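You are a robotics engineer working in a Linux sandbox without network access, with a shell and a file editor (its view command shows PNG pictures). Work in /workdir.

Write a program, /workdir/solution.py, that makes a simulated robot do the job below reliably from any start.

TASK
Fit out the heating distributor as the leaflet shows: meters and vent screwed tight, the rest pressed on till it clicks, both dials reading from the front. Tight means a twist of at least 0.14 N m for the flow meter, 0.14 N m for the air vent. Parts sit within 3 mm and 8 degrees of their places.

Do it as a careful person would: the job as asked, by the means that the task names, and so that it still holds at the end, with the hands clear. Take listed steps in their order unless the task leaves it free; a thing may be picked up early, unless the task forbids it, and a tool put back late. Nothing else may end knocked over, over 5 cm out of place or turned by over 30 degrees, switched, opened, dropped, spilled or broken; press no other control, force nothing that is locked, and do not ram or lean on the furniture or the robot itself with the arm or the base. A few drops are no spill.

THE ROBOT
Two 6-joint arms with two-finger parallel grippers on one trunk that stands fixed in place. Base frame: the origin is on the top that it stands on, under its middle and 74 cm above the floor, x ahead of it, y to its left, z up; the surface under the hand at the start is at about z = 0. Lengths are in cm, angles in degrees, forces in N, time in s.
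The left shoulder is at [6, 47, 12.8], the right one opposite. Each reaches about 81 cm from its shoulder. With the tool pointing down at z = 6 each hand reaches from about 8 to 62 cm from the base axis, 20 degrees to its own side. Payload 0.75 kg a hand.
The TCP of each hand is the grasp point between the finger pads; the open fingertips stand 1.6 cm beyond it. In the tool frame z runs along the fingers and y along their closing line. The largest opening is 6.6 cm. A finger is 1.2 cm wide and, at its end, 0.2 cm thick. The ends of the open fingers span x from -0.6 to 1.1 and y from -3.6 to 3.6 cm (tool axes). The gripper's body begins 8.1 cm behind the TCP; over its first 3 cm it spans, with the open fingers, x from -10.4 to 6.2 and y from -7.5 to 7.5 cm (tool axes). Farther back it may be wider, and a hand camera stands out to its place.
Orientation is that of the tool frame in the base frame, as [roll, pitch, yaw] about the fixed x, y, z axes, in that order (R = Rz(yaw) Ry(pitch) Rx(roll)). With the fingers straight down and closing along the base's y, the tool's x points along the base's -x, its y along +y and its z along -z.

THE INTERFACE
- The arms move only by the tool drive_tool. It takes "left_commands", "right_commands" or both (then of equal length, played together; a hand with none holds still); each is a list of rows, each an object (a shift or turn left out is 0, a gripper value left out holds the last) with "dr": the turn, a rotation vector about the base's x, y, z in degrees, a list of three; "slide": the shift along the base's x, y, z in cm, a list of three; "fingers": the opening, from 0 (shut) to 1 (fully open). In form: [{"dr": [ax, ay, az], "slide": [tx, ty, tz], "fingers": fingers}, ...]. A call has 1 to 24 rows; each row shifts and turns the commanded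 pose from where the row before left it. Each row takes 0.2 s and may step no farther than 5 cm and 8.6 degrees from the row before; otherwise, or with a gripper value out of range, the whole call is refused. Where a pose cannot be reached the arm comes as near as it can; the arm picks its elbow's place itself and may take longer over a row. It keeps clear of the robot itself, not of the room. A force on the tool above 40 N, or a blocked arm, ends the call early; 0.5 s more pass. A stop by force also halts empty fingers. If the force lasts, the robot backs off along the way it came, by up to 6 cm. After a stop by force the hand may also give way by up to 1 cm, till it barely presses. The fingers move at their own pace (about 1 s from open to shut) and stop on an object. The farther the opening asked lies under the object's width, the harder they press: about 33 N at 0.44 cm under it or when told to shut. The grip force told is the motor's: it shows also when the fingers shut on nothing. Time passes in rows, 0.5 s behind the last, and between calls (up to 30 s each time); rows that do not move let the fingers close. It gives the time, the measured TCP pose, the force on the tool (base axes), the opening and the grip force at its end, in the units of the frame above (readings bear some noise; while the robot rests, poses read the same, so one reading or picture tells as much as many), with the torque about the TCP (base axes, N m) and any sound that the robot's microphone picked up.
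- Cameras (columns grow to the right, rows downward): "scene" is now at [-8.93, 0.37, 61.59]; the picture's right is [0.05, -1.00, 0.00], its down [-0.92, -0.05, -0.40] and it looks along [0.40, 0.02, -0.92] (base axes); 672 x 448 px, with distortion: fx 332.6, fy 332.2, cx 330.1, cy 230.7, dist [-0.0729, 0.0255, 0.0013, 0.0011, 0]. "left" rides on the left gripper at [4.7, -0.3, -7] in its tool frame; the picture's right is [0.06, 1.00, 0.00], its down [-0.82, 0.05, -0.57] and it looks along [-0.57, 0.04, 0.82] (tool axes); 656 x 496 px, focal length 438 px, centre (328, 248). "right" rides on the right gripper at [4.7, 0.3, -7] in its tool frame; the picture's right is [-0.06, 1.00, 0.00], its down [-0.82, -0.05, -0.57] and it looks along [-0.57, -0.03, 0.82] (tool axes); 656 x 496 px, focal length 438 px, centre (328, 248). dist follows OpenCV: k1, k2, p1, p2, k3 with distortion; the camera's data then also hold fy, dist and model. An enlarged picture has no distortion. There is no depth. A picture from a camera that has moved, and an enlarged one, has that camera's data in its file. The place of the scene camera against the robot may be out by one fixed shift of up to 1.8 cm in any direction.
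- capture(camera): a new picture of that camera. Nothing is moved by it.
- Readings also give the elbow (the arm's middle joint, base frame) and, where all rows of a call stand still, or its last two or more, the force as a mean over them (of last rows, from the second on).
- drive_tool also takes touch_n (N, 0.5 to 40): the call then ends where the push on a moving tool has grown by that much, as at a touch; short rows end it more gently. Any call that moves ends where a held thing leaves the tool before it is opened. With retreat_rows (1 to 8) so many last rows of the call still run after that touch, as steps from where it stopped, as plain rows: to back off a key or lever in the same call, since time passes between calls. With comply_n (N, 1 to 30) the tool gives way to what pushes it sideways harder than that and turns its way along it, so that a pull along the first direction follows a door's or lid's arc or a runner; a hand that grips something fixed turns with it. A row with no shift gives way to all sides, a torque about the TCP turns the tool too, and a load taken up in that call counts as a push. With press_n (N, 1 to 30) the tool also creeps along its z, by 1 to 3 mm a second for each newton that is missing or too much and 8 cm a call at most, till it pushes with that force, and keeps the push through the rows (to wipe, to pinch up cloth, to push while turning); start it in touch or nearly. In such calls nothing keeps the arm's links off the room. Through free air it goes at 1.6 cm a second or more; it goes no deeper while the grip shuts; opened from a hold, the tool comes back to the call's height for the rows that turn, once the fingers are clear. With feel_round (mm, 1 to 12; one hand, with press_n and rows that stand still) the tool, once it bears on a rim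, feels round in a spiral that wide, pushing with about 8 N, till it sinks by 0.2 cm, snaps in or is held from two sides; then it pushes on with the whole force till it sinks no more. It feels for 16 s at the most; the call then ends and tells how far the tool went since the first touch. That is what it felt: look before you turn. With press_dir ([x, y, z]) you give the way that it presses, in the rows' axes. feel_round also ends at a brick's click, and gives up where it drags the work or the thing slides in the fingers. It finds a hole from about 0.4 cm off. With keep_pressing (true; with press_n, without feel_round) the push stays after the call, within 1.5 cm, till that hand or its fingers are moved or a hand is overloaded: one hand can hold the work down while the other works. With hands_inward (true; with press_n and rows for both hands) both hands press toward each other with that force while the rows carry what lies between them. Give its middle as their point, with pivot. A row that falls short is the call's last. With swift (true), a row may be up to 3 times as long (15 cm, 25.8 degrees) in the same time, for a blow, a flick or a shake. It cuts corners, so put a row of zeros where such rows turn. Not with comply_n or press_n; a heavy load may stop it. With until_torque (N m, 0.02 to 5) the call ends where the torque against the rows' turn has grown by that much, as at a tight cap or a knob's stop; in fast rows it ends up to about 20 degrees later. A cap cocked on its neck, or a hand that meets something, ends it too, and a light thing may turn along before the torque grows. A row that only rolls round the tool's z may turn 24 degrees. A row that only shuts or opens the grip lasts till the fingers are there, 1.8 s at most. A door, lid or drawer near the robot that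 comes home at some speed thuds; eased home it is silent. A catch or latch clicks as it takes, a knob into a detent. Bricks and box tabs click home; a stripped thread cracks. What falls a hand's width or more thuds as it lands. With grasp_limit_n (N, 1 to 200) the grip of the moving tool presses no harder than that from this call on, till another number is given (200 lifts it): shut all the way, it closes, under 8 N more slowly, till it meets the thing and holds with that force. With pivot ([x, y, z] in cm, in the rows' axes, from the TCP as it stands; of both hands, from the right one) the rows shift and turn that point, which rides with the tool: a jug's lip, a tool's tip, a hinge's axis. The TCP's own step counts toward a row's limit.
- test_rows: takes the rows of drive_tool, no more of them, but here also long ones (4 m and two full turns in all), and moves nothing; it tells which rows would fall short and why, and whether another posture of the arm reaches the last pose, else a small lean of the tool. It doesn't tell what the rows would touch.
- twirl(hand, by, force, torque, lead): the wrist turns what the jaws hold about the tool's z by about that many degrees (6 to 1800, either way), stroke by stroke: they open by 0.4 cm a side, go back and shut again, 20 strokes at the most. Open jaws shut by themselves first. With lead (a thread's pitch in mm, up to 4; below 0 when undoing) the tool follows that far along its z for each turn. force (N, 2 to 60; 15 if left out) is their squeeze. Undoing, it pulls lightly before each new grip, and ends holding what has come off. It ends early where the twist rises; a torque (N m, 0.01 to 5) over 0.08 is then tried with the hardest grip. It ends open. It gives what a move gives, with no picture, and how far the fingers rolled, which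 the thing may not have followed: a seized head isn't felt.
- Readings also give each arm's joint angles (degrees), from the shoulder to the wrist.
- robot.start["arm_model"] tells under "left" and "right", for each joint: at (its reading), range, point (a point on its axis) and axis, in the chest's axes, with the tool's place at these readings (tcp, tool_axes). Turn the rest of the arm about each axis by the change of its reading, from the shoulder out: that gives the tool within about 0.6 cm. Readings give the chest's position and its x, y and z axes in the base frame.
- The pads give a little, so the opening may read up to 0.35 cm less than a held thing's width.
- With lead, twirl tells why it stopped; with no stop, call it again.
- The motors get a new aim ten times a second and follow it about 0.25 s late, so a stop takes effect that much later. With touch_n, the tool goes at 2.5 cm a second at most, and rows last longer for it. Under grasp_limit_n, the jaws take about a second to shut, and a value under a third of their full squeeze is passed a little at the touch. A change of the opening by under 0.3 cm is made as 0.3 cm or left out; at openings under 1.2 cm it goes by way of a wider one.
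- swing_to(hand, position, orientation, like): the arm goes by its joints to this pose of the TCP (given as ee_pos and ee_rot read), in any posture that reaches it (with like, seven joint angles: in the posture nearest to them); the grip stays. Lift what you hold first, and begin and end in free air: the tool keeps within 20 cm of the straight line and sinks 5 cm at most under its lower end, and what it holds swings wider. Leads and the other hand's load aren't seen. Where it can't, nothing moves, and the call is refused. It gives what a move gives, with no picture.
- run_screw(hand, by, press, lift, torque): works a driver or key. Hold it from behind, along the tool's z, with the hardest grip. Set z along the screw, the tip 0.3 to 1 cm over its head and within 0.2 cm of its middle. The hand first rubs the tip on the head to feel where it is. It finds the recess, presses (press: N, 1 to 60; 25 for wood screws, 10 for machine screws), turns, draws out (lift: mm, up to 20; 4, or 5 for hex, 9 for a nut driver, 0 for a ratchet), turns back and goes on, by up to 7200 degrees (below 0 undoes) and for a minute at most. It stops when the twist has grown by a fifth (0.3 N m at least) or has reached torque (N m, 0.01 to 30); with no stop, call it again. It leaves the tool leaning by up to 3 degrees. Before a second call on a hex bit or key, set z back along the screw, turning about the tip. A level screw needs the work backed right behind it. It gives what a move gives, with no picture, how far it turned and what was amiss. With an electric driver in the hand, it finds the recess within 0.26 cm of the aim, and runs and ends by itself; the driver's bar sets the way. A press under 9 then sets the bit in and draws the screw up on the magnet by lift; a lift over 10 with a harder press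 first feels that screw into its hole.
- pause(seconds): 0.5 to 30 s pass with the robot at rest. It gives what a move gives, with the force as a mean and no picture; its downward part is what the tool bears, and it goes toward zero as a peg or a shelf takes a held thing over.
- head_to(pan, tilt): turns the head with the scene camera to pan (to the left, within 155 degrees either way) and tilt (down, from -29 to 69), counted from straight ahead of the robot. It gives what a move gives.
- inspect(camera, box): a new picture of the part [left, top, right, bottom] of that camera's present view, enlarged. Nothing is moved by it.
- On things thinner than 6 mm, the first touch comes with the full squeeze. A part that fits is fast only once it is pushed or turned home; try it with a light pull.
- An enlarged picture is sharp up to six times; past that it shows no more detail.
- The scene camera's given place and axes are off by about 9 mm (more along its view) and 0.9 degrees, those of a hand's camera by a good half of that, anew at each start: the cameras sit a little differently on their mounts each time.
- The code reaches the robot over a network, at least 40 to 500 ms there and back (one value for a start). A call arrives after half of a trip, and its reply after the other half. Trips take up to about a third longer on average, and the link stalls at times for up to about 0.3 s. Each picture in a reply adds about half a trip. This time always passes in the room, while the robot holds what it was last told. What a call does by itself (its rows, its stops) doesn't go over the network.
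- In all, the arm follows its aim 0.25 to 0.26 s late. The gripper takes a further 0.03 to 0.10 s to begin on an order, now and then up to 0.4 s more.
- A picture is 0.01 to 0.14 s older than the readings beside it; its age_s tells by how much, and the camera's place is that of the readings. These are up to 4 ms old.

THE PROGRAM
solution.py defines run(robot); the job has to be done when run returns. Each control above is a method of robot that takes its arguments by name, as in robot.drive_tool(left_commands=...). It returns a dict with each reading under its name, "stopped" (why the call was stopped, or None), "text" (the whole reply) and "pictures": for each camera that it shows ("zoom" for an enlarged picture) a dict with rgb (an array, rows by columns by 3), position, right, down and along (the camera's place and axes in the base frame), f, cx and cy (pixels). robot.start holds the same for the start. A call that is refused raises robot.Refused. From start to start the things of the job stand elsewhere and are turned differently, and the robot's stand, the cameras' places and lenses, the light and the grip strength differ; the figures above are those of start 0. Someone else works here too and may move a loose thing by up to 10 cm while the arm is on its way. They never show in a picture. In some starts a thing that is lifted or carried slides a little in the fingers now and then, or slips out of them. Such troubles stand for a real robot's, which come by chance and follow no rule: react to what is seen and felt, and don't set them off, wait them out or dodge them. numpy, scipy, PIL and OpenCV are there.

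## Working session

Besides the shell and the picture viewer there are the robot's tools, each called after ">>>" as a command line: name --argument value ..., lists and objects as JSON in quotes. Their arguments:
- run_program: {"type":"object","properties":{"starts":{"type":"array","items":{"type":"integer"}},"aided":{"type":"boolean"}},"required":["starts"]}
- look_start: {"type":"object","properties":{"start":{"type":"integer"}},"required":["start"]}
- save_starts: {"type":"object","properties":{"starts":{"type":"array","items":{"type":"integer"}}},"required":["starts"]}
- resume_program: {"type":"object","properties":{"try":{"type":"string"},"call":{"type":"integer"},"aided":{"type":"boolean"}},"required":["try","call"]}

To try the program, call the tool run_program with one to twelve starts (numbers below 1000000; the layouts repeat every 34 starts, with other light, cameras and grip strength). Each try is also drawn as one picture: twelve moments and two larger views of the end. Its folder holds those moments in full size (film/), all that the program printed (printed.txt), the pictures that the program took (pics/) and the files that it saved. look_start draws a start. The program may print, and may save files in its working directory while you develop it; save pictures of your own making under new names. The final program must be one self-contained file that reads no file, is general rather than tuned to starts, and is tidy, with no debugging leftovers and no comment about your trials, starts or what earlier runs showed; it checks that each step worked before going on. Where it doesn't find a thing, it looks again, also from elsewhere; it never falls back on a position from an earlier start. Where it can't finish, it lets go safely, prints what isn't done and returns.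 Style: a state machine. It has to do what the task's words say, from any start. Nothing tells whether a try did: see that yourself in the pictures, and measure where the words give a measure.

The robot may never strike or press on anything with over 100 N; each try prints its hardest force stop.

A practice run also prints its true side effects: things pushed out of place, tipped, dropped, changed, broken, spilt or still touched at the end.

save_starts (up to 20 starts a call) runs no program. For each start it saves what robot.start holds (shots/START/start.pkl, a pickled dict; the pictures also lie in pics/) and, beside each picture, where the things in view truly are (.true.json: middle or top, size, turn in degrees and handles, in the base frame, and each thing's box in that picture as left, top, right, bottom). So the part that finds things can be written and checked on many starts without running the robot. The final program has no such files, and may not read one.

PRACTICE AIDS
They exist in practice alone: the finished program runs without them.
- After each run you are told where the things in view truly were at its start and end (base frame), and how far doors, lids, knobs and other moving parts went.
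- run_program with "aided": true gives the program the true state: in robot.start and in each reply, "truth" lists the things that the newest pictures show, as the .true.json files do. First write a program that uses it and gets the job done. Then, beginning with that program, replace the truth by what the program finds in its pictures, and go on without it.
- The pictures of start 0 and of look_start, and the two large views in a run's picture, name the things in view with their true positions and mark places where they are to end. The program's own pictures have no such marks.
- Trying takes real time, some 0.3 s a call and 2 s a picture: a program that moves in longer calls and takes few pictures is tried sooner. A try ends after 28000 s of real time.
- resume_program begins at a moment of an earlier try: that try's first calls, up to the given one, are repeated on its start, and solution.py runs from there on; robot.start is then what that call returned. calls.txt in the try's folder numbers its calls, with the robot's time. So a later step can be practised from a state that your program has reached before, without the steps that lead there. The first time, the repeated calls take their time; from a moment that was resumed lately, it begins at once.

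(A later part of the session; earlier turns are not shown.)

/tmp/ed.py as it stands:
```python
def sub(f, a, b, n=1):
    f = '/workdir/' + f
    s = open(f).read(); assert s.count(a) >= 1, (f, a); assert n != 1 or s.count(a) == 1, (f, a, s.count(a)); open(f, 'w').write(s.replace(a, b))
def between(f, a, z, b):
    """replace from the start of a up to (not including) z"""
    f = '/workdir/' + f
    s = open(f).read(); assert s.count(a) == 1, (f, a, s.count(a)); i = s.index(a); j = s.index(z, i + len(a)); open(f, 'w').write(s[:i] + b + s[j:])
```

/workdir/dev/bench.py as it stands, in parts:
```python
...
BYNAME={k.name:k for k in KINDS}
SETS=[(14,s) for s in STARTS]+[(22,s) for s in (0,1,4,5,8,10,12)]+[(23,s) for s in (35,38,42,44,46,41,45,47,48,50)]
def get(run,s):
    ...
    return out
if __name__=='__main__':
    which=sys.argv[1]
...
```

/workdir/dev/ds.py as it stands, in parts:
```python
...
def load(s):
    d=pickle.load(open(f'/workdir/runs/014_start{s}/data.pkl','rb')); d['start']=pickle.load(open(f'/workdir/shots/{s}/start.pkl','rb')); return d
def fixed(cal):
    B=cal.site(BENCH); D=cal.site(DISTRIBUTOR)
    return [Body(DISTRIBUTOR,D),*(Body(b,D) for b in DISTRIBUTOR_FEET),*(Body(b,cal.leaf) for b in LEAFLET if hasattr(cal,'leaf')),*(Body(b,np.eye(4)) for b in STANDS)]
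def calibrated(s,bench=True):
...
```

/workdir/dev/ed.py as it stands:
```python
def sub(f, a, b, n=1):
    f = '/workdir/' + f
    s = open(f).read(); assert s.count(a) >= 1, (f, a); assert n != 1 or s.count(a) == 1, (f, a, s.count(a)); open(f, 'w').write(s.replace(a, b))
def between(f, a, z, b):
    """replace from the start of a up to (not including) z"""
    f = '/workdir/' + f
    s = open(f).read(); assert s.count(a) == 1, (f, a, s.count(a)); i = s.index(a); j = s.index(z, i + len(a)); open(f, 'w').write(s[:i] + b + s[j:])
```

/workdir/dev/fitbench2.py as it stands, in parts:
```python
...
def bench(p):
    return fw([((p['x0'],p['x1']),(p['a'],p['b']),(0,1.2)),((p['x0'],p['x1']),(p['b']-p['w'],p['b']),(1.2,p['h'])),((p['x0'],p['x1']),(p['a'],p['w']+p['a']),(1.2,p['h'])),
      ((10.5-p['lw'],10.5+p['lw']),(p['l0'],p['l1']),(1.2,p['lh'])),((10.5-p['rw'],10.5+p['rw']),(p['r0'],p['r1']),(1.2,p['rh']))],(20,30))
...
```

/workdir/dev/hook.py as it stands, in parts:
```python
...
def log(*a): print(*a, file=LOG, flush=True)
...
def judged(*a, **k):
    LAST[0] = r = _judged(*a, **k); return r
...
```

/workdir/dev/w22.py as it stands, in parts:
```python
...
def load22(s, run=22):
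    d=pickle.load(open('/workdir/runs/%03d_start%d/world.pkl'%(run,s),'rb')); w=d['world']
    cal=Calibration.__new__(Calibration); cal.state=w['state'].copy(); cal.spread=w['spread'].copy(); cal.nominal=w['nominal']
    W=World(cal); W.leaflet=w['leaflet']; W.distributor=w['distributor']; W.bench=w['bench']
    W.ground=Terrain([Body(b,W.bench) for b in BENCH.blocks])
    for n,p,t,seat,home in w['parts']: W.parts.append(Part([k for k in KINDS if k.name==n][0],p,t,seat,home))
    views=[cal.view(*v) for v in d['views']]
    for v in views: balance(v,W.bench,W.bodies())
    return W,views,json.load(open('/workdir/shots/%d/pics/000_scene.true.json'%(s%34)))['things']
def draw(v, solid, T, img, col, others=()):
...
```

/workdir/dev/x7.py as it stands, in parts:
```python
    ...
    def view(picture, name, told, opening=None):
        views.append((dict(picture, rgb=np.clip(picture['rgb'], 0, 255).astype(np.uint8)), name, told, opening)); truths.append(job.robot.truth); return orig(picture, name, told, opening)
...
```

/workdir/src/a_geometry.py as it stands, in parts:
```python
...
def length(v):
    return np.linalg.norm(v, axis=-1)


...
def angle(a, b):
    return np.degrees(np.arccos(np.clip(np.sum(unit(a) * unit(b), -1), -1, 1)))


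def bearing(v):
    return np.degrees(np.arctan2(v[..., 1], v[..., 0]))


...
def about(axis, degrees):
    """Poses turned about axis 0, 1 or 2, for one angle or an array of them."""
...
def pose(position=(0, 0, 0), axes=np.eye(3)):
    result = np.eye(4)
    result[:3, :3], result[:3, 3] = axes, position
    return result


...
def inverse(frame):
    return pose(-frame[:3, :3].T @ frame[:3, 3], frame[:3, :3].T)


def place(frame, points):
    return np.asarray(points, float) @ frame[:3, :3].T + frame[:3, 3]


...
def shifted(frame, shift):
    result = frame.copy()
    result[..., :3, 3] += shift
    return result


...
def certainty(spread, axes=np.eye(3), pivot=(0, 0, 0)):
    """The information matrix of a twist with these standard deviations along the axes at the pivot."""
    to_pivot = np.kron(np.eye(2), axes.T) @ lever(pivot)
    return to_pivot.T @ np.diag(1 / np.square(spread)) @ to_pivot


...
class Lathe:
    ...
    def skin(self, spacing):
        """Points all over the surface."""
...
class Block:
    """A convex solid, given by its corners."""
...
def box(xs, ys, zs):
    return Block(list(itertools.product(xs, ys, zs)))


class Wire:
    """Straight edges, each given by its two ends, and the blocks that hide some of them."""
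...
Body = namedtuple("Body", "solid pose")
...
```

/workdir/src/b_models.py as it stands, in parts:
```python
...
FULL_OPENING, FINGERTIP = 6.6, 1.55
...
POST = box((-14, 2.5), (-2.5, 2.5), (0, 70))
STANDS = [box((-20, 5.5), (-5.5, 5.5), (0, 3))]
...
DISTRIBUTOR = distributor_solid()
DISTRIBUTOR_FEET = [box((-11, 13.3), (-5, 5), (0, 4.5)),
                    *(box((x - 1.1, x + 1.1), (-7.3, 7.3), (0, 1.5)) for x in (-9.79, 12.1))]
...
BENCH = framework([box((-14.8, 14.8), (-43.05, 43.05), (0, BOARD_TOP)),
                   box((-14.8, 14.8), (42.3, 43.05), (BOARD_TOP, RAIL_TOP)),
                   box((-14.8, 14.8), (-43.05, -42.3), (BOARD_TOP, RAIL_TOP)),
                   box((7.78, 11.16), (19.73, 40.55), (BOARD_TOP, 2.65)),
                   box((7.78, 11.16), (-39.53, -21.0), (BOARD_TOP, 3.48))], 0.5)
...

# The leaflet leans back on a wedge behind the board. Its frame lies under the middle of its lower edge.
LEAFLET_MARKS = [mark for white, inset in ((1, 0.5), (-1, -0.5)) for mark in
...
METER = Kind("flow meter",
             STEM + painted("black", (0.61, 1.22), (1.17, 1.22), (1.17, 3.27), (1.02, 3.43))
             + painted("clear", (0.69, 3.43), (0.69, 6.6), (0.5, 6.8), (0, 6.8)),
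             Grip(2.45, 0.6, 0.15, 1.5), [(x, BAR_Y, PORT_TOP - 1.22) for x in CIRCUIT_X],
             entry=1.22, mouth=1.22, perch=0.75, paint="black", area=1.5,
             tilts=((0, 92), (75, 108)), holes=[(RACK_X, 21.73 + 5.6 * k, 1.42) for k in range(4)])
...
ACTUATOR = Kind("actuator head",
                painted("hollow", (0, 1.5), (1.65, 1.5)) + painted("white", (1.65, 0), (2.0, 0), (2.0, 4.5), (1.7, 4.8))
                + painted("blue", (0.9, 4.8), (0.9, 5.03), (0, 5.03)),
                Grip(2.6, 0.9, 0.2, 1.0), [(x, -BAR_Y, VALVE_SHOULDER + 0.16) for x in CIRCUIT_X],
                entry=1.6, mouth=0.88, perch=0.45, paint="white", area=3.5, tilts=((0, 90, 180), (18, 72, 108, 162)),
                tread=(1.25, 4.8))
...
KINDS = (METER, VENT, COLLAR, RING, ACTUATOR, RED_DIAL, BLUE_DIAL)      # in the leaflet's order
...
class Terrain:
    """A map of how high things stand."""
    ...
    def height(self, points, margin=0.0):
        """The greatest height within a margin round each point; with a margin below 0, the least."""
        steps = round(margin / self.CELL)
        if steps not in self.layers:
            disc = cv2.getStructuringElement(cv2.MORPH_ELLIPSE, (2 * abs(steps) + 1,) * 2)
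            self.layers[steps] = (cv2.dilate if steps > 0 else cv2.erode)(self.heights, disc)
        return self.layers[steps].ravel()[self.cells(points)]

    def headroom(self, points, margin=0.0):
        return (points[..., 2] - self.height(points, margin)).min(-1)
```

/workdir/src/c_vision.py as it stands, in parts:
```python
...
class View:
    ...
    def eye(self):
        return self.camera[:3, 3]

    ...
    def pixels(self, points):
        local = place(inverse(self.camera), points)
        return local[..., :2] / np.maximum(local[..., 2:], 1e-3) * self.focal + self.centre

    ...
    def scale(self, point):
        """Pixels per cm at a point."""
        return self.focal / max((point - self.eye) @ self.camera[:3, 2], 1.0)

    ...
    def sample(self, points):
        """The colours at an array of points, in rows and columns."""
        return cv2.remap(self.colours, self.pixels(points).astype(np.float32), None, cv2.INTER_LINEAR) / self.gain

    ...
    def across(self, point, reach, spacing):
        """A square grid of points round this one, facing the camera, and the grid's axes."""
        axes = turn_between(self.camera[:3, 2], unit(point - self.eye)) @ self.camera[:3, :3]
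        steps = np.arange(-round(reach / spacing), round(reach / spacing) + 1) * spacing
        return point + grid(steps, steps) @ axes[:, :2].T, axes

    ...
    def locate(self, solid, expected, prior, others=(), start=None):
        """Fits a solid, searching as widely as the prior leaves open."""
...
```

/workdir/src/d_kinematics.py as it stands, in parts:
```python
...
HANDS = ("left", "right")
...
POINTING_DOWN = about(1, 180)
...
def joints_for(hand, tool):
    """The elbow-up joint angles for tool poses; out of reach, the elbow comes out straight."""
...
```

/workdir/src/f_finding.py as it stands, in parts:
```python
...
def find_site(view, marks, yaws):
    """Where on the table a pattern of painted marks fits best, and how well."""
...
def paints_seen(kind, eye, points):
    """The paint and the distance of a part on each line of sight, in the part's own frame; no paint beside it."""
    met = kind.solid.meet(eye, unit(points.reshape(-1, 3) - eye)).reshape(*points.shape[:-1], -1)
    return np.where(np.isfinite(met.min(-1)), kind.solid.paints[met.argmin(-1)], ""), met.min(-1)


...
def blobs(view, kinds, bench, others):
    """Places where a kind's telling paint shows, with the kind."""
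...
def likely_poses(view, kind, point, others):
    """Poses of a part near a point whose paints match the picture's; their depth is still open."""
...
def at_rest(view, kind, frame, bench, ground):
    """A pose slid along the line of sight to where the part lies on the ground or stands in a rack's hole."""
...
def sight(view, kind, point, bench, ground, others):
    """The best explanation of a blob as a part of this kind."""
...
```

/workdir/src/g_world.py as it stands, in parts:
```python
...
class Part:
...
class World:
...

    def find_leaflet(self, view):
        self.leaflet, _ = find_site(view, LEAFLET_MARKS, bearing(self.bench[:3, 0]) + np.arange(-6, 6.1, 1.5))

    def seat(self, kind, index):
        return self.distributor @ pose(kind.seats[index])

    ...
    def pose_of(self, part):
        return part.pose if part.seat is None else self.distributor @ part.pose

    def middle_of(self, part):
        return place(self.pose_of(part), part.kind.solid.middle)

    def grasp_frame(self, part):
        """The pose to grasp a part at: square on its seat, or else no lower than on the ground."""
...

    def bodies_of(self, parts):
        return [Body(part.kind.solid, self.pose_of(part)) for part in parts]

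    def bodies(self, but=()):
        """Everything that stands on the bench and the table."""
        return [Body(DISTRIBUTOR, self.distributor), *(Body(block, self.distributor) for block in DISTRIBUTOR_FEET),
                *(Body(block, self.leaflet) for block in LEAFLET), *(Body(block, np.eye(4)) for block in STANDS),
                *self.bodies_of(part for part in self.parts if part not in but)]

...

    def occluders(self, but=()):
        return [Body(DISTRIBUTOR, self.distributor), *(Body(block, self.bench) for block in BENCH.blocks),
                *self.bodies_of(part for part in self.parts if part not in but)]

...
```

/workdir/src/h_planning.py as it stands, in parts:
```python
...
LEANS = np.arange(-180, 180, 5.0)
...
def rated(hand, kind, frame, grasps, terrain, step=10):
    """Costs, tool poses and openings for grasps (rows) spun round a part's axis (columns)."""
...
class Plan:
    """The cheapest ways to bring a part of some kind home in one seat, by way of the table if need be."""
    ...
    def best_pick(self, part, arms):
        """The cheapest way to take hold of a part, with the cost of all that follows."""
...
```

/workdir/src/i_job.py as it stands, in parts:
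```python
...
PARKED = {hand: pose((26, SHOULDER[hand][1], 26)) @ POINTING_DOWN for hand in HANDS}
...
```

View /tmp/m.png

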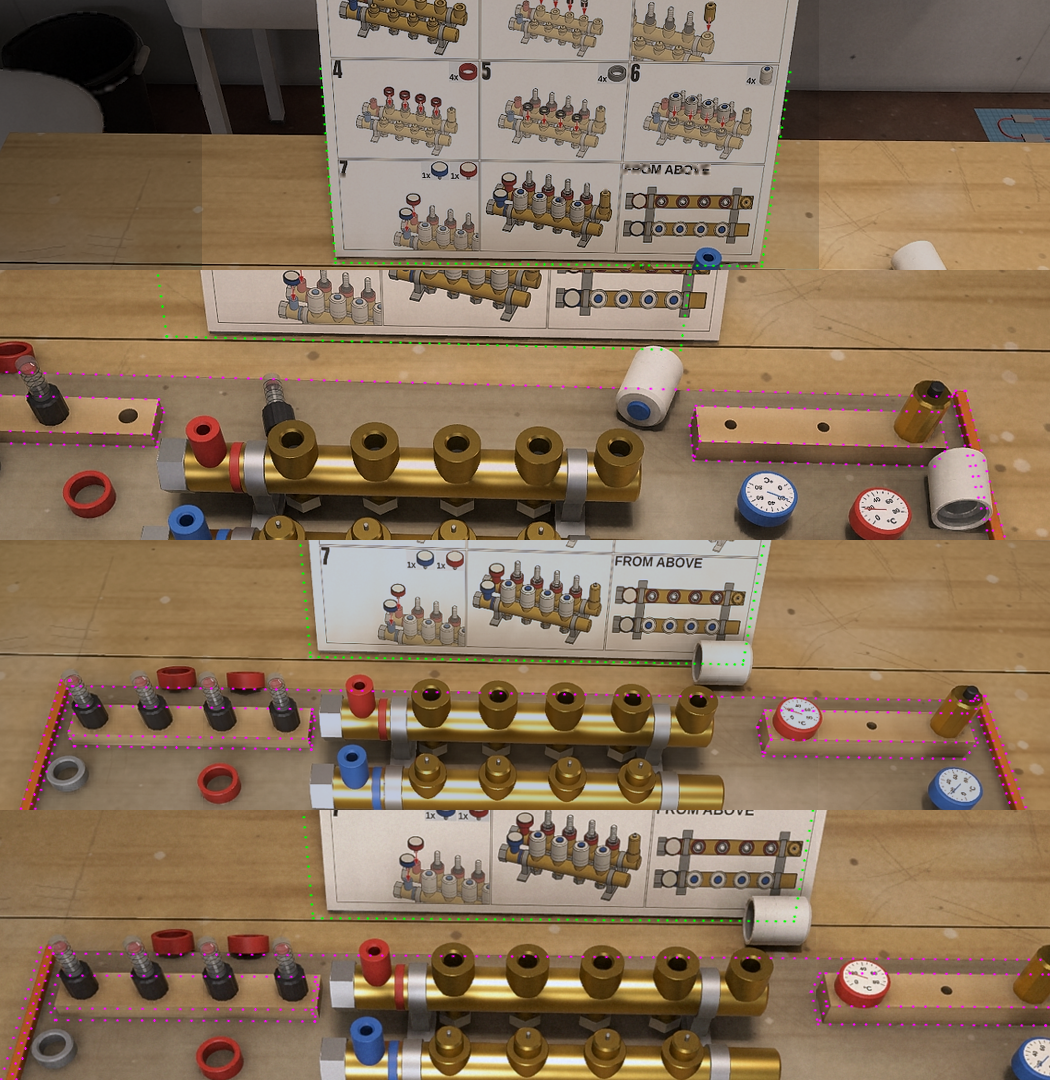

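```bash
cd /workdir && cp -r src /tmp/src_ctx7
cd dev && python3 - <<'E'
from ed import *
between('src/b_models.py','# The leaflet leans back','\n\nGrip = ','''# The leaflet leans back on a wedge behind the board. Its frame lies where its face would meet the table.
SLOPE, LEAFLET_HALF = np.tan(np.radians(30)), 21.05
LEAFLET = Block([(x, side * LEAFLET_HALF, z) for x, z in ((0.3, 0), (0.3, 0.5), (26.2 * SLOPE, 26.2), (17, 26.2), (17, 0))
                 for side in (1, -1)])
LEAFLET_STEPS = [box((z * SLOPE + 0.1, 17), (-LEAFLET_HALF, LEAFLET_HALF), (0, z + 0.4)) for z in np.arange(0, 26, 0.4)]
LEAFLET_CORNERS = [(z * SLOPE, side * LEAFLET_HALF, z) for side, z in ((1, 16), (1, 0.5), (-1, 0.5), (-1, 16))]
LEAFLET_EDGES = Wire(zip(LEAFLET_CORNERS, LEAFLET_CORNERS[1:]), 0.4)
LEAFLET_MARKS = [mark for white, inset in ((1, 0.5), (-1, -0.5)) for mark in
                 [((0.3 + inset, y, 0.5), "white", white) for y in range(-20, 21, 4)]
                 + [((z * SLOPE, side * (LEAFLET_HALF - inset), z), "white", 2 * white)
                    for z in (3, 8) for side in (1, -1)]]
''')
between('src/g_world.py','    def find_leaflet','    def seat(self','''    def find_leaflet(self, view):
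        guess, _ = find_site(view, LEAFLET_MARKS, bearing(self.bench[:3, 0]) + np.arange(-6, 6.1, 1.5))
        self.leaflet = view.locate(LEAFLET_EDGES, guess, certainty([0.4, 0.4, 0.01, 0.05, 0.05, 1]), self.occluders()).pose

''')
between('src/g_world.py','    def bodies(self, but=()):','    def occluders','''    def fixtures(self):
        return [Body(DISTRIBUTOR, self.distributor), *(Body(block, self.distributor) for block in DISTRIBUTOR_FEET),
                *(Body(block, np.eye(4)) for block in STANDS)]

    def bodies(self, but=()):
        """Everything that stands on the bench and the table."""
        return [*self.fixtures(), Body(LEAFLET, self.leaflet), *self.bodies_of(self.parts, but)]

    def terrain(self, but=()):
        return Terrain([*self.fixtures(), Body(POST, np.eye(4)), *(Body(step, self.leaflet) for step in LEAFLET_STEPS),
                        *(Body(block, self.bench) for block in BENCH.blocks), *self.bodies_of(self.parts, but)])

''')
sub('src/g_world.py','''    def bodies_of(self, parts):
        return [Body(part.kind.solid, self.pose_of(part)) for part in parts]''','''    def bodies_of(self, parts, but=()):
        return [Body(part.kind.solid, self.pose_of(part)) for part in parts if part not in but]''')
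sub('src/g_world.py','*self.bodies_of(part for part in self.parts if part not in but)]','*self.bodies_of(self.parts, but)]')
sub('dev/ds.py',"*(Body(b,cal.leaf) for b in LEAFLET if hasattr(cal,'leaf')),","")
sub('dev/w22.py',"    return W,views,json","    W.find_leaflet(views[0])\n    return W,views,json")
E
cat > /tmp/a.py <<'E'
import sys; sys.path.insert(0,'/workdir/dev')
from bench import *
out=[]
for run,s in SETS:
    W,views,lab,G=get(run,s); T=inverse(W.bench)@W.leaflet; out.append('%d:%s %.1f'%(s,T[:2,3]-[19.4,0],bearing(T[:3,0])))
print(' '.join(out)); t=time.time(); W.terrain(); W.terrain(); print((time.time()-t)/2)
E
python3 /tmp/a.py
```

```text
0:[ 1.64 -0.15] 0.8 2:[0.28 0.02] 0.0 3:[0.3  0.94] 0.0 4:[0.18 0.68] -0.1 6:[0.69 0.12] -0.4 7:[0.2 0. ] -0.0 9:[ 0.17 -0.01] 0.1 11:[ 0.17 -0.02] 0.2 13:[ 0.2  -0.04] 0.2 14:[-0.07 -0.05] 0.1 15:[ 0.51 -1.09] 0.2 16:[ 0.04 -0.18] 1.0 0:[ 1.5  -0.29] 1.4 1:[ 0.24 -0.07] 0.1 4:[0.32 0.56] -0.2 5:[ 0.72 -3.37] 1.4 8:[0.22 0.06] -0.1 10:[ 0.32 -0.01] 0.0 12:[ 0.29 -0.65] -0.4 35:[-0.24  0.06] 1.5 38:[-0.08  0.46] -0.1 42:[-0.32  0.09] 0.2 44:[ 0.3  -0.12] 0.6 46:[ 0.34 -1.18] -0.4 41:[-0.07 -0.12] -0.0 45:[ 0.06 -0.28] 0.0 47:[ 0.19 -0.06] -0.0 48:[0.08 0.12] -0.7 50:[0.38 0.03] -0.2
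0.01201319694519043
```

```bash
cd /workdir/dev && python3 - <<'E'
from ed import *
sub('src/g_world.py','''bearing(self.bench[:3, 0]) + np.arange(-6, 6.1, 1.5))
        self.leaflet = view.locate(LEAFLET_EDGES, guess, certainty([0.4, 0.4, 0.01, 0.05, 0.05, 1]), self.occluders()).pose''','''[bearing(self.bench[:3, 0])])
        prior = certainty([0.4, 0.4, 0.01, 0.05, 0.05, 0.1])
        self.leaflet = view.locate(LEAFLET_EDGES, guess, prior, self.occluders()).pose''')
E
cat > tight.py <<'E'
from bench import *
class FA:
    def __init__(s,h): s.hand=h; s.joints=joints_for(h,PARKED[h])
ARMS={h:FA(h) for h in HANDS}
def fitted(W,upto):
    W.parts=[Part(k,pose(p),seat=i,home=True) for k in KINDS[:KINDS.index(upto)] for i,p in enumerate(k.seats)]
def lay(W,kind,xy,tilt,yaw):
    T=pose((*xy,5))@about(2,yaw)@about(1,tilt)@pose(-kind.solid.middle); sk=kind.solid.skin(0.3)
    return shifted(T,-Z*W.ground.headroom(place(T,sk)))
def cases(W,kind,n,rng):
    terr=W.terrain(); out=[]
    while len(out)<n:
        if kind is ACTUATOR:
            tilt=rng.choice([90,90,90,0,180]); yaw=rng.uniform(0,360); y=rng.uniform(-24,0); gap=rng.choice([0,0,0.5,1.5,3,5,7])
            for x in np.arange(1,-12,-0.1):
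                T=lay(W,kind,place(W.leaflet,(x,y,0))[:2],tilt,yaw)
                if terr.headroom(place(T,kind.solid.skin(0.3)))>-0.25: break
            T=lay(W,kind,place(W.leaflet,(x-gap,y,0))[:2],tilt,yaw)
        else:
            T=lay(W,kind,place(W.bench,(rng.uniform(8.5,12),rng.uniform(6,19),0))[:2],92,rng.uniform(0,360))
        sk=place(T,kind.solid.skin(0.3))
        if terr.headroom(sk)>-0.25 and np.ptp(W.ground.height(sk))<0.1+1.2*(kind is ACTUATOR and W.ground.height(place(T,kind.solid.middle))>1): out.append(T)
    return out
if __name__=='__main__':
  for kind,upto in ((ACTUATOR,ACTUATOR),(ACTUATOR,METER),(METER,METER)):
    for s in (42,35,46,38,41):
        W,views,lab,G=get(23,s); fitted(W,upto); rng=np.random.default_rng(s); res=[]
        L=cases(W,kind,24,rng); W.parts.append(Part(kind,L[0])); P=Plan(W,kind,0,True); part=W.parts[-1]
        for T in L:
            part.pose=T; st=P.best_pick(part,ARMS); res.append(st.cost)
        print(kind.name,upto.name,s,'INF %d/24'%np.isinf(res).sum(),np.sort(res).round())
E
time python3 tight.py
```

```text
actuator head actuator head 42 INF 0/24 [ 2.  2.  2.  2.  6.  6.  6.  7.  7.  8.  8.  9.  9.  9.  9.  9. 10. 11. 12. 13. 13. 15. 15. 16.]
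actuator head actuator head 35 INF 1/24 [ 3.  3.  3.  4.  5.  6.  8.  9.  9. 10. 10. 11. 11. 11. 11. 11. 11. 12. 12. 12. 12. 13. 13. inf]
actuator head actuator head 46 INF 10/24 [ 3.  3.  4.  4.  5.  5.  6.  6.  6.  7. 11. 16. 17. 18. inf inf inf inf inf inf inf inf inf inf]
actuator head actuator head 38 INF 8/24 [ 4.  4.  5.  6.  9.  9. 10. 10. 10. 10. 12. 12. 13. 13. 14. 17. inf inf inf inf inf inf inf inf]
actuator head actuator head 41 INF 1/24 [ 0.  0.  0.  0.  1.  1.  1.  2.  5.  5.  5.  6.  6.  7.  7.  9. 10. 11. 11. 11. 11. 11. 14. inf]
actuator head flow meter 42 INF 0/24 [ 2.  2.  2.  2.  6.  6.  6.  7.  7.  8.  8.  8.  8.  8.  8.  9.  9.  9. 12. 13. 13. 15. 15. 15.]
actuator head flow meter 35 INF 1/24 [ 3.  3.  3.  3.  5.  6.  8.  8.  9.  9.  9. 10. 10. 11. 11. 11. 11. 12. 12. 12. 12. 13. 13. inf]
actuator head flow meter 46 INF 6/24 [ 3.  3.  3.  3.  4.  4.  5.  6.  6.  6.  8.  8.  9.  9. 11. 16. 17. 17. inf inf inf inf inf inf]
actuator head flow meter 38 INF 8/24 [ 4.  4.  4.  6.  7.  9.  9.  9. 10. 10. 12. 12. 12. 13. 14. 17. inf inf inf inf inf inf inf inf]
actuator head flow meter 41 INF 1/24 [ 0.  0.  0.  0.  1.  1.  1.  2.  5.  5.  5.  6.  6.  7.  7.  9. 10. 11. 11. 11. 11. 11. 14. inf]
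flow meter flow meter 42 INF 0/24 [ 7.  7.  7.  8.  8.  8.  9. 10. 10. 10. 10. 10. 10. 10. 10. 10. 10. 10. 10. 11. 11. 12. 12. 12.]
flow meter flow meter 35 INF 0/24 [ 6.  6.  6.  6.  7.  8.  8.  9.  9.  9.  9.  9.  9.  9.  9.  9.  9.  9.  9.  9.  9. 10. 10. 10.]
flow meter flow meter 46 INF 12/24 [10. 13. 15. 15. 15. 16. 16. 16. 20. 20. 20. 21. inf inf inf inf inf inf inf inf inf inf inf inf]
flow meter flow meter 38 INF 0/24 [ 7.  7.  7.  7.  7.  7.  7.  7.  7.  7.  8.  8.  8.  8.  8.  8.  8. 10. 10. 10. 10. 10. 10. 13.]
flow meter flow meter 41 INF 0/24 [ 6.  6.  6.  6.  6.  6.  6.  6.  7.  7.  7.  7.  8.  8.  8.  8.  9.  9.  9.  9.  9.  9. 10. 11.]
real	0m19.652s
user	0m29.800s
sys	0m0.388s
```

```bash
cd /workdir/dev && cat > /tmp/a.py <<'E'
import sys; sys.path.insert(0,'/workdir/dev')
from tight import *
def variants(kind,h,depth):
    _,_,offset,floor=kind.grip
    g=pose(Z*h)@about(1,LEANS)@POINTING_DOWN@pose((-offset,0,depth-FINGERTIP)); return g
ims=[]
for kind,upto,V in ((ACTUATOR,ACTUATOR,[(2.6,.9),(2.6,.45),(1.0,.45),(4.0,.45),(1.0,.9),(4.0,.9)]),(METER,METER,[(2.45,.6),(2.45,.35),(1.7,.4),(4.5,.4),(6.0,.4)])):
    for s in (35,46,38,41):
        W,views,lab,G=get(23,s); fitted(W,upto); rng=np.random.default_rng(s)
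        L=cases(W,kind,24,rng); W.parts.append(Part(kind,L[0])); P=Plan(W,kind,0,True); part=W.parts[-1]
        for T in L:
            part.pose=T
            if np.isinf(P.best_pick(part,ARMS).cost):
                terr=P.terrain(part); r=[]
                for h,d in V:
                    c=np.array([rated(hh,kind,W.grasp_frame(part),variants(kind,h,d),terr)[0].min(1) for hh in HANDS]); r.append('%.0f/%.0f'%(c.min(),(c+[P.onward[hh] for hh in HANDS]).min()))
                m=W.middle_of(part); print(s,kind.name[:4],m,'L',place(inverse(W.leaflet),m)[:2].round(1),'D',place(inverse(W.distributor),m)[:2].round(1),'t%.0f y%.0f'%(angle(T[:3,2],Z),bearing(T[:3,2])),' '.join(r).replace('inf/inf','-'))
E
python3 /tmp/a.py
```

```text
35 actu [ 51.05 -17.25   2.  ] L [ -1.  -21.6] D [22.4 19.5] t90 y107 - 8/15 1/7 4/9 2/8 6/14
46 actu [ 45.3 -12.7   3.2] L [-7.  -6.5] D [8.8 9.2] t90 y20 - - - - - -
46 actu [ 46.79 -18.2    3.2 ] L [ -5.5 -12. ] D [14.3 10.8] t90 y172 - 4/12 - 2/10 - 3/11
46 actu [ 47.3  -12.61   3.2 ] L [-5.  -6.4] D [ 8.7 11.2] t90 y20 - - - - - -
46 actu [ 50.99 -26.08   2.  ] L [ -1.3 -19.8] D [22.1 15.1] t90 y93 - 5/13 5/14 5/13 - -
46 actu [ 49.6  -16.39   2.  ] L [ -2.7 -10.2] D [12.4 13.6] t90 y89 - 3/11 3/11 3/11 - -
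46 actu [ 50.2  -15.45   2.  ] L [-2.1 -9.2] D [11.5 14.2] t90 y-116 - 2/10 - - - -
46 actu [46.9  -8.54  3.2 ] L [-5.4 -2.3] D [ 4.6 10.8] t90 y163 - - - - - -
46 actu [ 50.1  -15.24   2.52] L [-2.2 -9. ] D [11.3 14.1] t180 y-170 2/inf 2/19 1/15 4/inf 1/16 -
46 actu [ 50.4  -13.97   2.  ] L [-1.9 -7.7] D [10.  14.4] t90 y-93 - - - - - -
46 actu [ 51.   -14.77   2.  ] L [-1.3 -8.5] D [10.8 15. ] t90 y-89 - - - - - -
38 actu [50.12 -3.73  2.52] L [-1.9 -9.4] D [-19.7  -4.5] t180 y-179 - - 3/inf - 4/inf -
38 actu [50.74 -8.38  2.  ] L [ -1.3 -14. ] D [-23.2  -1.4] t90 y-90 - 6/13 7/14 6/13 - -
38 actu [49.7   1.6   2.52] L [-2.3 -4. ] D [-15.9  -8.3] t180 y-93 - - 3/15 - 4/inf -
38 actu [ 50.97 -15.9    2.  ] L [ -1.1 -21.5] D [-28.3   4.1] t90 y96 - 4/13 1/9 5/14 1/10 -
38 actu [50.19  5.39  2.  ] L [-1.8 -0.2] D [-13.7 -11.4] t90 y101 - 4/9 - 5/10 - -
38 actu [50.72 -3.86  2.  ] L [-1.3 -9.5] D [-20.2  -4.8] t90 y91 - - - - - -
38 actu [49.92 -3.09  2.52] L [-2.1 -8.7] D [-19.1  -4.9] t0 y0 - - - 4/9 - -
38 actu [ 52.17 -17.39   2.  ] L [  0.1 -23. ] D [-30.2   4.4] t90 y135 - 5/14 2/11 4/12 2/11 6/15
41 actu [ 51.03 -16.8    2.  ] L [ -1.4 -11.7] D [19.5 -6.4] t90 y-93 - 4/8 - 4/8 - -
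46 flow [43.93  1.11  2.36] L [-8.4  7.3] D [-5.   7.7] t92 y65 - - - 8/16 8/17
46 flow [43.36  1.74  2.36] L [-8.9  8. ] D [-5.6  7.1] t92 y-96 - - - - -
46 flow [44.46  3.47  2.36] L [-7.8  9.7] D [-7.3  8.2] t92 y88 - 6/13 9/20 5/13 6/14
46 flow [43.53  1.32  2.36] L [-8.8  7.5] D [-5.2  7.3] t92 y-97 - - 7/19 - -
46 flow [43.94  3.45  2.36] L [-8.4  9.7] D [-7.3  7.7] t92 y70 - - - 7/15 5/16
46 flow [44.28  2.06  2.36] L [-8.   8.3] D [-5.9  8. ] t92 y83 - 11/18 - 9/20 8/19
46 flow [43.82  3.23  2.36] L [-8.5  9.4] D [-7.1  7.5] t92 y75 - - - - -
46 flow [43.89 10.25  2.36] L [-8.4 16.5] D [-14.1   7.5] t92 y-97 - 6/17 3/14 - -
46 flow [44.26  1.65  2.36] L [-8.   7.9] D [-5.5  8. ] t92 y62 - - - - 3/10
46 flow [43.97  4.68  2.36] L [-8.3 10.9] D [-8.5  7.7] t92 y71 - - - - 3/12
46 flow [43.88 11.24  2.36] L [-8.4 17.5] D [-15.1   7.5] t92 y82 - - - 2/10 2/11
46 flow [43.83  7.44  2.36] L [-8.5 13.7] D [-11.3   7.5] t92 y-107 - 8/19 6/18 - -
```

```bash
cd /workdir/runs/021_start6 && ls pics | wc -l; ls pics | sed -n '1,6p;400,404p'; cat pics/$(ls pics | grep json | sed -n 200p) | cut -c1-500; sed -n '1,3p;300,303p' calls.txt | cut -c1-150; grep -c capture calls.txt; ls pics/*.png | wc -l; tail -1 log.txt | cut -c1-100; grep -A1 "^END" log.txt | wc -c; sed -n 1,44p /workdir/src/d_kinematics.py | grep -nE "^def|^[A-Z]"; sed -n 68,94p /workdir/src/d_kinematics.py
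```

```text
932
000_left.json
000_left.png
000_right.json
000_right.png
000_scene.json
000_scene.png
1389_right.png
1393_right.json
1393_right.png
142_left.json
142_left.png
{"position": [48.56, -19.14, 19.34], "right": [-0.3442, -0.9387, 0.017], "down": [-0.7823, 0.2968, 0.5476], "along": [-0.5192, 0.1751, -0.8366], "f": 437.7, "cx": 328.0, "cy": 248.0, "age_s": 0.038}
1 3.2 s drive_tool
2 5.1 s drive_tool
3 6.5 s head_to
300 594.0 s capture
301 595.7 s drive_tool
302 596.7 s drive_tool
303 597.8 s drive_tool
295
466
 32.56 -5.12 -0.29]
249
4:HANDS = ("left", "right")
5:SHOULDER = {"left": np.array([6, 47, 12.8]), "right": np.array([6, -47, 12.8])}
6:UPPER_ARM, FOREARM, HAND_LENGTH, UPPER_ARM_BEND = 30.585, 30.0, 19.97, 11.227
7:WRIST_REACH = 60.05
8:JOINT_LOW = np.array([-170, -98, 22, -165, 8, -168])
9:JOINT_HIGH = np.array([170, 66, 172, 165, 121, 168])
10:POINTING_DOWN = about(1, 180)
13:def links(hand, joints):
21:def tool_at(hand, joints):
25:def joints_for(hand, tool):
41:def joint_margins(joints):
    return np.array([twist_to(tools[0], tool) for tool in tools[1:]]).T / 0.01


def read_pose(reply, hand):
    axes = Rotation.from_euler("xyz", reply[hand + "_ee_rot"], degrees=True).as_matrix()
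    return pose(reply[hand + "_ee_pos"], axes)


def camera_pose(picture):
    u, _, vt = np.linalg.svd(np.array([picture["right"], picture["down"], picture["along"]]).T)
    return pose(picture["position"], u @ vt)


# --------------------------------------------------------------- calibration

class Calibration:
    """A Kalman filter over what is unknown at a start, fed by pictures of known shapes.

    Its state holds each arm's joint offsets and camera mount error, the scene camera's
    error, and the x, y and yaw of the distributor and of the bench.
    """

    OFFSETS = {"left": slice(0, 6), "right": slice(6, 12)}
    MOUNT = {"left": slice(12, 18), "right": slice(18, 24), "scene": slice(24, 30)}
    SITE = {DISTRIBUTOR: slice(30, 33), BENCH: slice(33, 36)}
    NOISE = {DISTRIBUTOR: np.diag(np.square([0.02, 0.02, 0.03, 0.07, 0.07, 0.07])),
             BENCH: np.diag(np.square([0.1, 0.1, 0.15, 0.3, 0.3, 0.2]))}
```

```bash
cd /workdir/dev && cat > /tmp/a.py <<'E'
import sys; sys.path.insert(0,'/workdir/dev')
from bench import *
FN,FP=pickle.load(open('/tmp/errs.pkl','rb')); cache={}
for f in FN:
    if f[3] not in('adaptor ring','actuator head'): continue
    if f[:2] not in cache: cache={f[:2]:get(*f[:2])}
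    W,views,lab,G=cache[f[:2]]; v=views[f[2]]; k=BYNAME[f[3]]; oth=W.bodies()
    best=None
    for h in range(0,360,20) if 5<f[5]<175 else [0]:
        T=pose(f[4])@about(2,h)@about(1,f[5])@pose(-k.solid.middle); ft=v.locate(k.solid,T,certainty([.25,.25,.2,6,6,8],pivot=T[:3,:3]@k.solid.middle),W.occluders())
        if best is None or ft.support>best.support: best=ft
    j=judged(v,k,best,oth); j2=judged(v,k,best,W.occluders(),True)
    pts,_=v.across(place(best.pose,k.solid.middle),k.solid.size+1,0.2); I=inverse(best.pose); pa,_=paints_seen(k,place(I,v.eye),place(I,pts)); c=np.log(v.sample(pts)+12); w=c[...,1]-c[...,2]
    B=[p for kk,p in blobs(v,[k],W.bench,oth) if length(v.pixels(p)-v.pixels(f[4]))/v.scale(f[4])<2.2]
    s=B and sight(v,k,B[0],W.bench,W.ground,oth)
    print(f[1],f[2],f[3][:4],'t%d'%f[5],'sup %.2f agr %.2f shr %.2f | %.2f'%(j.support,j.agreement,j.share,j2.agreement),'warm',np.percentile(w[pa==k.paint],[20,50,80]),'bg',np.median(w[pa=='']).round(2),'g',np.percentile(c[...,1][pa==k.paint],[20,80]).round(1),'blob',len(B),'poses',B and len(likely_poses(v,k,B[0],oth)),bool(s))
E
python3 /tmp/a.py
```

```text
11 0 adap t35 sup 0.65 agr 0.87 shr 1.00 | 0.87 warm [-0.02  0.01  0.11] bg 0.2 g [4.5 5.2] blob 1 poses 6 False
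1 0 actu t180 sup 0.81 agr 0.55 shr 0.40 | 0.80 warm [0.06 0.09 0.13] bg 0.22 g [4.7 5.2] blob 1 poses 3 False
8 0 actu t90 sup 0.73 agr 0.61 shr 0.42 | 0.82 warm [0.05 0.05 0.1 ] bg 0.22 g [4.9 5.1] blob 1 poses 3 True
10 0 actu t87 sup 0.76 agr 0.94 shr 1.00 | 0.94 warm [-0.02  0.01  0.07] bg 0.24 g [5.2 5.5] blob 1 poses 3 False
35 0 actu t180 sup 0.83 agr 0.51 shr 0.40 | 0.76 warm [0.07 0.1  0.14] bg 0.22 g [4.7 5.2] blob 1 poses 0 False
35 6 actu t180 sup 0.79 agr 0.41 shr 0.28 | 0.64 warm [0.08 0.12 0.16] bg 0.21 g [4.6 5.1] blob 1 poses 0 False
38 6 actu t90 sup 0.72 agr 0.88 shr 0.72 | 0.91 warm [0.01 0.04 0.08] bg 0.21 g [5.  5.4] blob 0 poses [] False
38 13 actu t90 sup 0.72 agr 0.97 shr 1.00 | 0.97 warm [0.01 0.04 0.05] bg 0.21 g [5.3 5.7] blob 0 poses [] False
42 0 actu t90 sup 0.77 agr 0.63 shr 0.32 | 0.87 warm [0.05 0.06 0.09] bg 0.21 g [4.9 5.4] blob 1 poses 1 False
42 6 actu t90 sup 0.68 agr 0.47 shr 0.31 | 0.79 warm [0.04 0.06 0.12] bg 0.21 g [4.7 5.4] blob 1 poses 0 False
42 15 adap t0 sup 0.62 agr 0.80 shr 1.00 | 0.80 warm [0.02 0.04 0.13] bg 0.36 g [4.6 5.1] blob 1 poses 6 False
44 6 actu t90 sup 0.76 agr 0.68 shr 0.89 | 0.72 warm [-0.    0.06  0.15] bg 0.23 g [4.7 5.3] blob 1 poses 3 False
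44 11 adap t53 sup 0.73 agr 0.83 shr 1.00 | 0.83 warm [-0.03  0.    0.1 ] bg 0.21 g [4.5 5. ] blob 1 poses 6 False
44 12 adap t53 sup 0.74 agr 0.89 shr 1.00 | 0.89 warm [-0.05  0.01  0.08] bg 0.33 g [4.2 4.6] blob 1 poses 6 False
44 15 adap t0 sup 0.69 agr 0.67 shr 1.00 | 0.67 warm [0.02 0.06 0.25] bg 0.36 g [4.2 5. ] blob 1 poses 0 False
45 1 actu t92 sup 0.64 agr 0.87 shr 1.00 | 0.89 warm [0.01 0.05 0.09] bg 0.05 g [4.9 5.4] blob 1 poses 3 False
45 2 actu t92 sup 0.76 agr 0.95 shr 1.00 | 0.95 warm [0.02 0.04 0.07] bg 0.29 g [5.1 5.4] blob 1 poses 3 False
45 6 actu t92 sup 0.72 agr 0.84 shr 0.86 | 0.96 warm [0.04 0.06 0.09] bg 0.23 g [5.1 5.4] blob 1 poses 3 False
45 10 actu t90 sup 0.74 agr 0.81 shr 0.47 | 0.88 warm [-0.01  0.05  0.12] bg 0.15 g [4.7 5.4] blob 0 poses [] False
47 16 adap t0 sup 0.48 agr 0.77 shr 0.96 | 0.77 warm [0.01 0.05 0.16] bg 0.19 g [4.2 5.1] blob 1 poses 6 False
47 17 adap t0 sup 0.52 agr 0.76 shr 1.00 | 0.76 warm [0.02 0.04 0.15] bg 0.21 g [4.3 5.2] blob 1 poses 6 False
47 20 adap t0 sup 0.65 agr 0.64 shr 0.87 | 0.64 warm [0.   0.1  0.18] bg 0.17 g [3.7 5.2] blob 1 poses 4 True
48 10 actu t90 sup 0.73 agr 0.72 shr 0.60 | 0.82 warm [0.03 0.07 0.13] bg 0.13 g [4.7 5.3] blob 0 poses [] False
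48 16 adap t41 sup 0.61 agr 0.68 shr 1.00 | 0.68 warm [0.03 0.04 0.09] bg 0.32 g [4.4 4.9] blob 0 poses [] False
48 17 adap t0 sup 0.67 agr 0.57 shr 1.00 | 0.57 warm [0.04 0.1  0.23] bg 0.31 g [4.1 5.1] blob 1 poses 0 False
48 19 adap t0 sup 0.70 agr 0.74 shr 1.00 | 0.74 warm [0.01 0.06 0.14] bg 0.17 g [4.  5.1] blob 1 poses 6 True
48 19 adap t0 sup 0.72 agr 0.75 shr 0.96 | 0.75 warm [0.   0.05 0.13] bg 0.16 g [3.9 5.1] blob 1 poses 6 True
50 9 actu t89 sup 0.77 agr 0.85 shr 1.00 | 0.85 warm [0.02 0.05 0.08] bg 0.16 g [4.7 5.4] blob 1 poses 3 False
50 10 actu t91 sup 0.65 agr 0.92 shr 0.70 | 0.92 warm [0.03 0.06 0.1 ] bg 0.15 g [4.7 5.5] blob 1 poses 3 False
50 17 adap t0 sup 0.66 agr 0.58 shr 1.00 | 0.58 warm [0.03 0.09 0.26] bg 0.34 g [4.2 5.1] blob 1 poses 0 False
50 19 adap t0 sup 0.59 agr 0.71 shr 1.00 | 0.71 warm [0.02 0.08 0.15] bg 0.21 g [4. 5.] blob 1 poses 5 True
```

```bash
cd /workdir/dev && cat > /tmp/a.py <<'E'
import sys; sys.path.insert(0,'/workdir/dev')
from bench import *
FN,FP=pickle.load(open('/tmp/errs.pkl','rb')); cache={}
for f in FN:
    if (f[1],f[2],f[3][:2]) not in((10,0,'ac'),(45,2,'ac'),(50,9,'ac'),(44,6,'ac'),(44,11,'ad'),(42,15,'ad'),(11,0,'ad'),(47,17,'ad')): continue
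    W,views,lab,G=get(*f[:2]); v=views[f[2]]; k=BYNAME[f[3]]; oth=W.bodies()
    best=None
    for h in range(0,360,20) if 5<f[5]<175 else [0]:
        T=pose(f[4])@about(2,h)@about(1,f[5])@pose(-k.solid.middle); ft=v.locate(k.solid,T,certainty([.25,.25,.2,6,6,8],pivot=T[:3,:3]@k.solid.middle),W.occluders())
        if best is None or ft.support>best.support: best=ft
    B=[p for kk,p in blobs(v,[k],W.bench,oth) if length(v.pixels(p)-v.pixels(f[4]))/v.scale(f[4])<2.2]; m=place(best.pose,k.solid.middle); txt=''
    for g in likely_poses(v,k,B[0],oth):
        gm=place(g,k.solid.middle); txt+=' [ang %.0f off %.2f rests %s]'%(angle(g[:3,2],best.pose[:3,2]),length(v.pixels(gm)-v.pixels(m))/v.scale(m),[round(float(place(r,k.solid.middle)[2]-m[2]),1) for r in at_rest(v,k,g,W.bench,W.ground)])
    print(f[1],f[2],f[3][:4],'%.2f'%best.support,m,'tilt %.0f'%angle(best.pose[:3,2],Z),txt)
E
python3 /tmp/a.py
```

```text
11 0 adap 0.65 [16.16 32.29  1.21] tilt 33  [ang 33 off 0.11 rests [0.5]] [ang 70 off 0.11 rests [0.8]] [ang 64 off 0.11 rests [0.8]] [ang 58 off 0.11 rests [0.8]] [ang 27 off 0.16 rests [0.4]] [ang 34 off 0.16 rests [0.4]]
10 0 actu 0.76 [ 16.54 -28.83   2.92] tilt 73  [ang 18 off 0.17 rests [0.1]] [ang 19 off 0.17 rests [0.1]] [ang 107 off 0.20 rests [-0.1]]
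42 15 adap 0.62 [ 6.03 21.53  0.46] tilt 1  [ang 61 off 0.12 rests [1.2]] [ang 60 off 0.12 rests [1.2]] [ang 61 off 0.12 rests [1.2]] [ang 46 off 0.12 rests [1.0]] [ang 45 off 0.12 rests [1.0]] [ang 29 off 0.20 rests [0.8]]
44 6 actu 0.76 [ 46.39 -12.89   3.19] tilt 91  [ang 166 off 1.33 rests [0.0]] [ang 178 off 1.33 rests [0.0]] [ang 148 off 1.02 rests [0.1]]
44 11 adap 0.73 [48.   29.68  1.81] tilt 53  [ang 35 off 0.15 rests [1.0, -0.2]] [ang 13 off 0.15 rests [0.1]] [ang 37 off 0.15 rests [1.0]] [ang 16 off 0.15 rests [-0.1]] [ang 141 off 0.15 rests [1.0]] [ang 36 off 0.15 rests [1.0]]
45 2 actu 0.76 [ 46.22 -26.27   3.19] tilt 93  [ang 4 off 0.11 rests [2.3]] [ang 10 off 0.11 rests [2.3]] [ang 176 off 0.36 rests [2.3]]
47 17 adap 0.52 [20.57 19.51  1.69] tilt 1  [ang 1 off 0.18 rests [0.0]] [ang 16 off 0.18 rests [0.4]] [ang 14 off 0.18 rests [0.4]] [ang 60 off 0.18 rests [1.2]] [ang 31 off 0.18 rests [0.7]] [ang 29 off 0.18 rests [0.7]]
50 9 actu 0.77 [ 25.29 -35.91   3.4 ] tilt 91  [ang 179 off 1.29 rests [-0.2]] [ang 168 off 1.67 rests [-0.2]] [ang 162 off 1.29 rests [0.5]]
```

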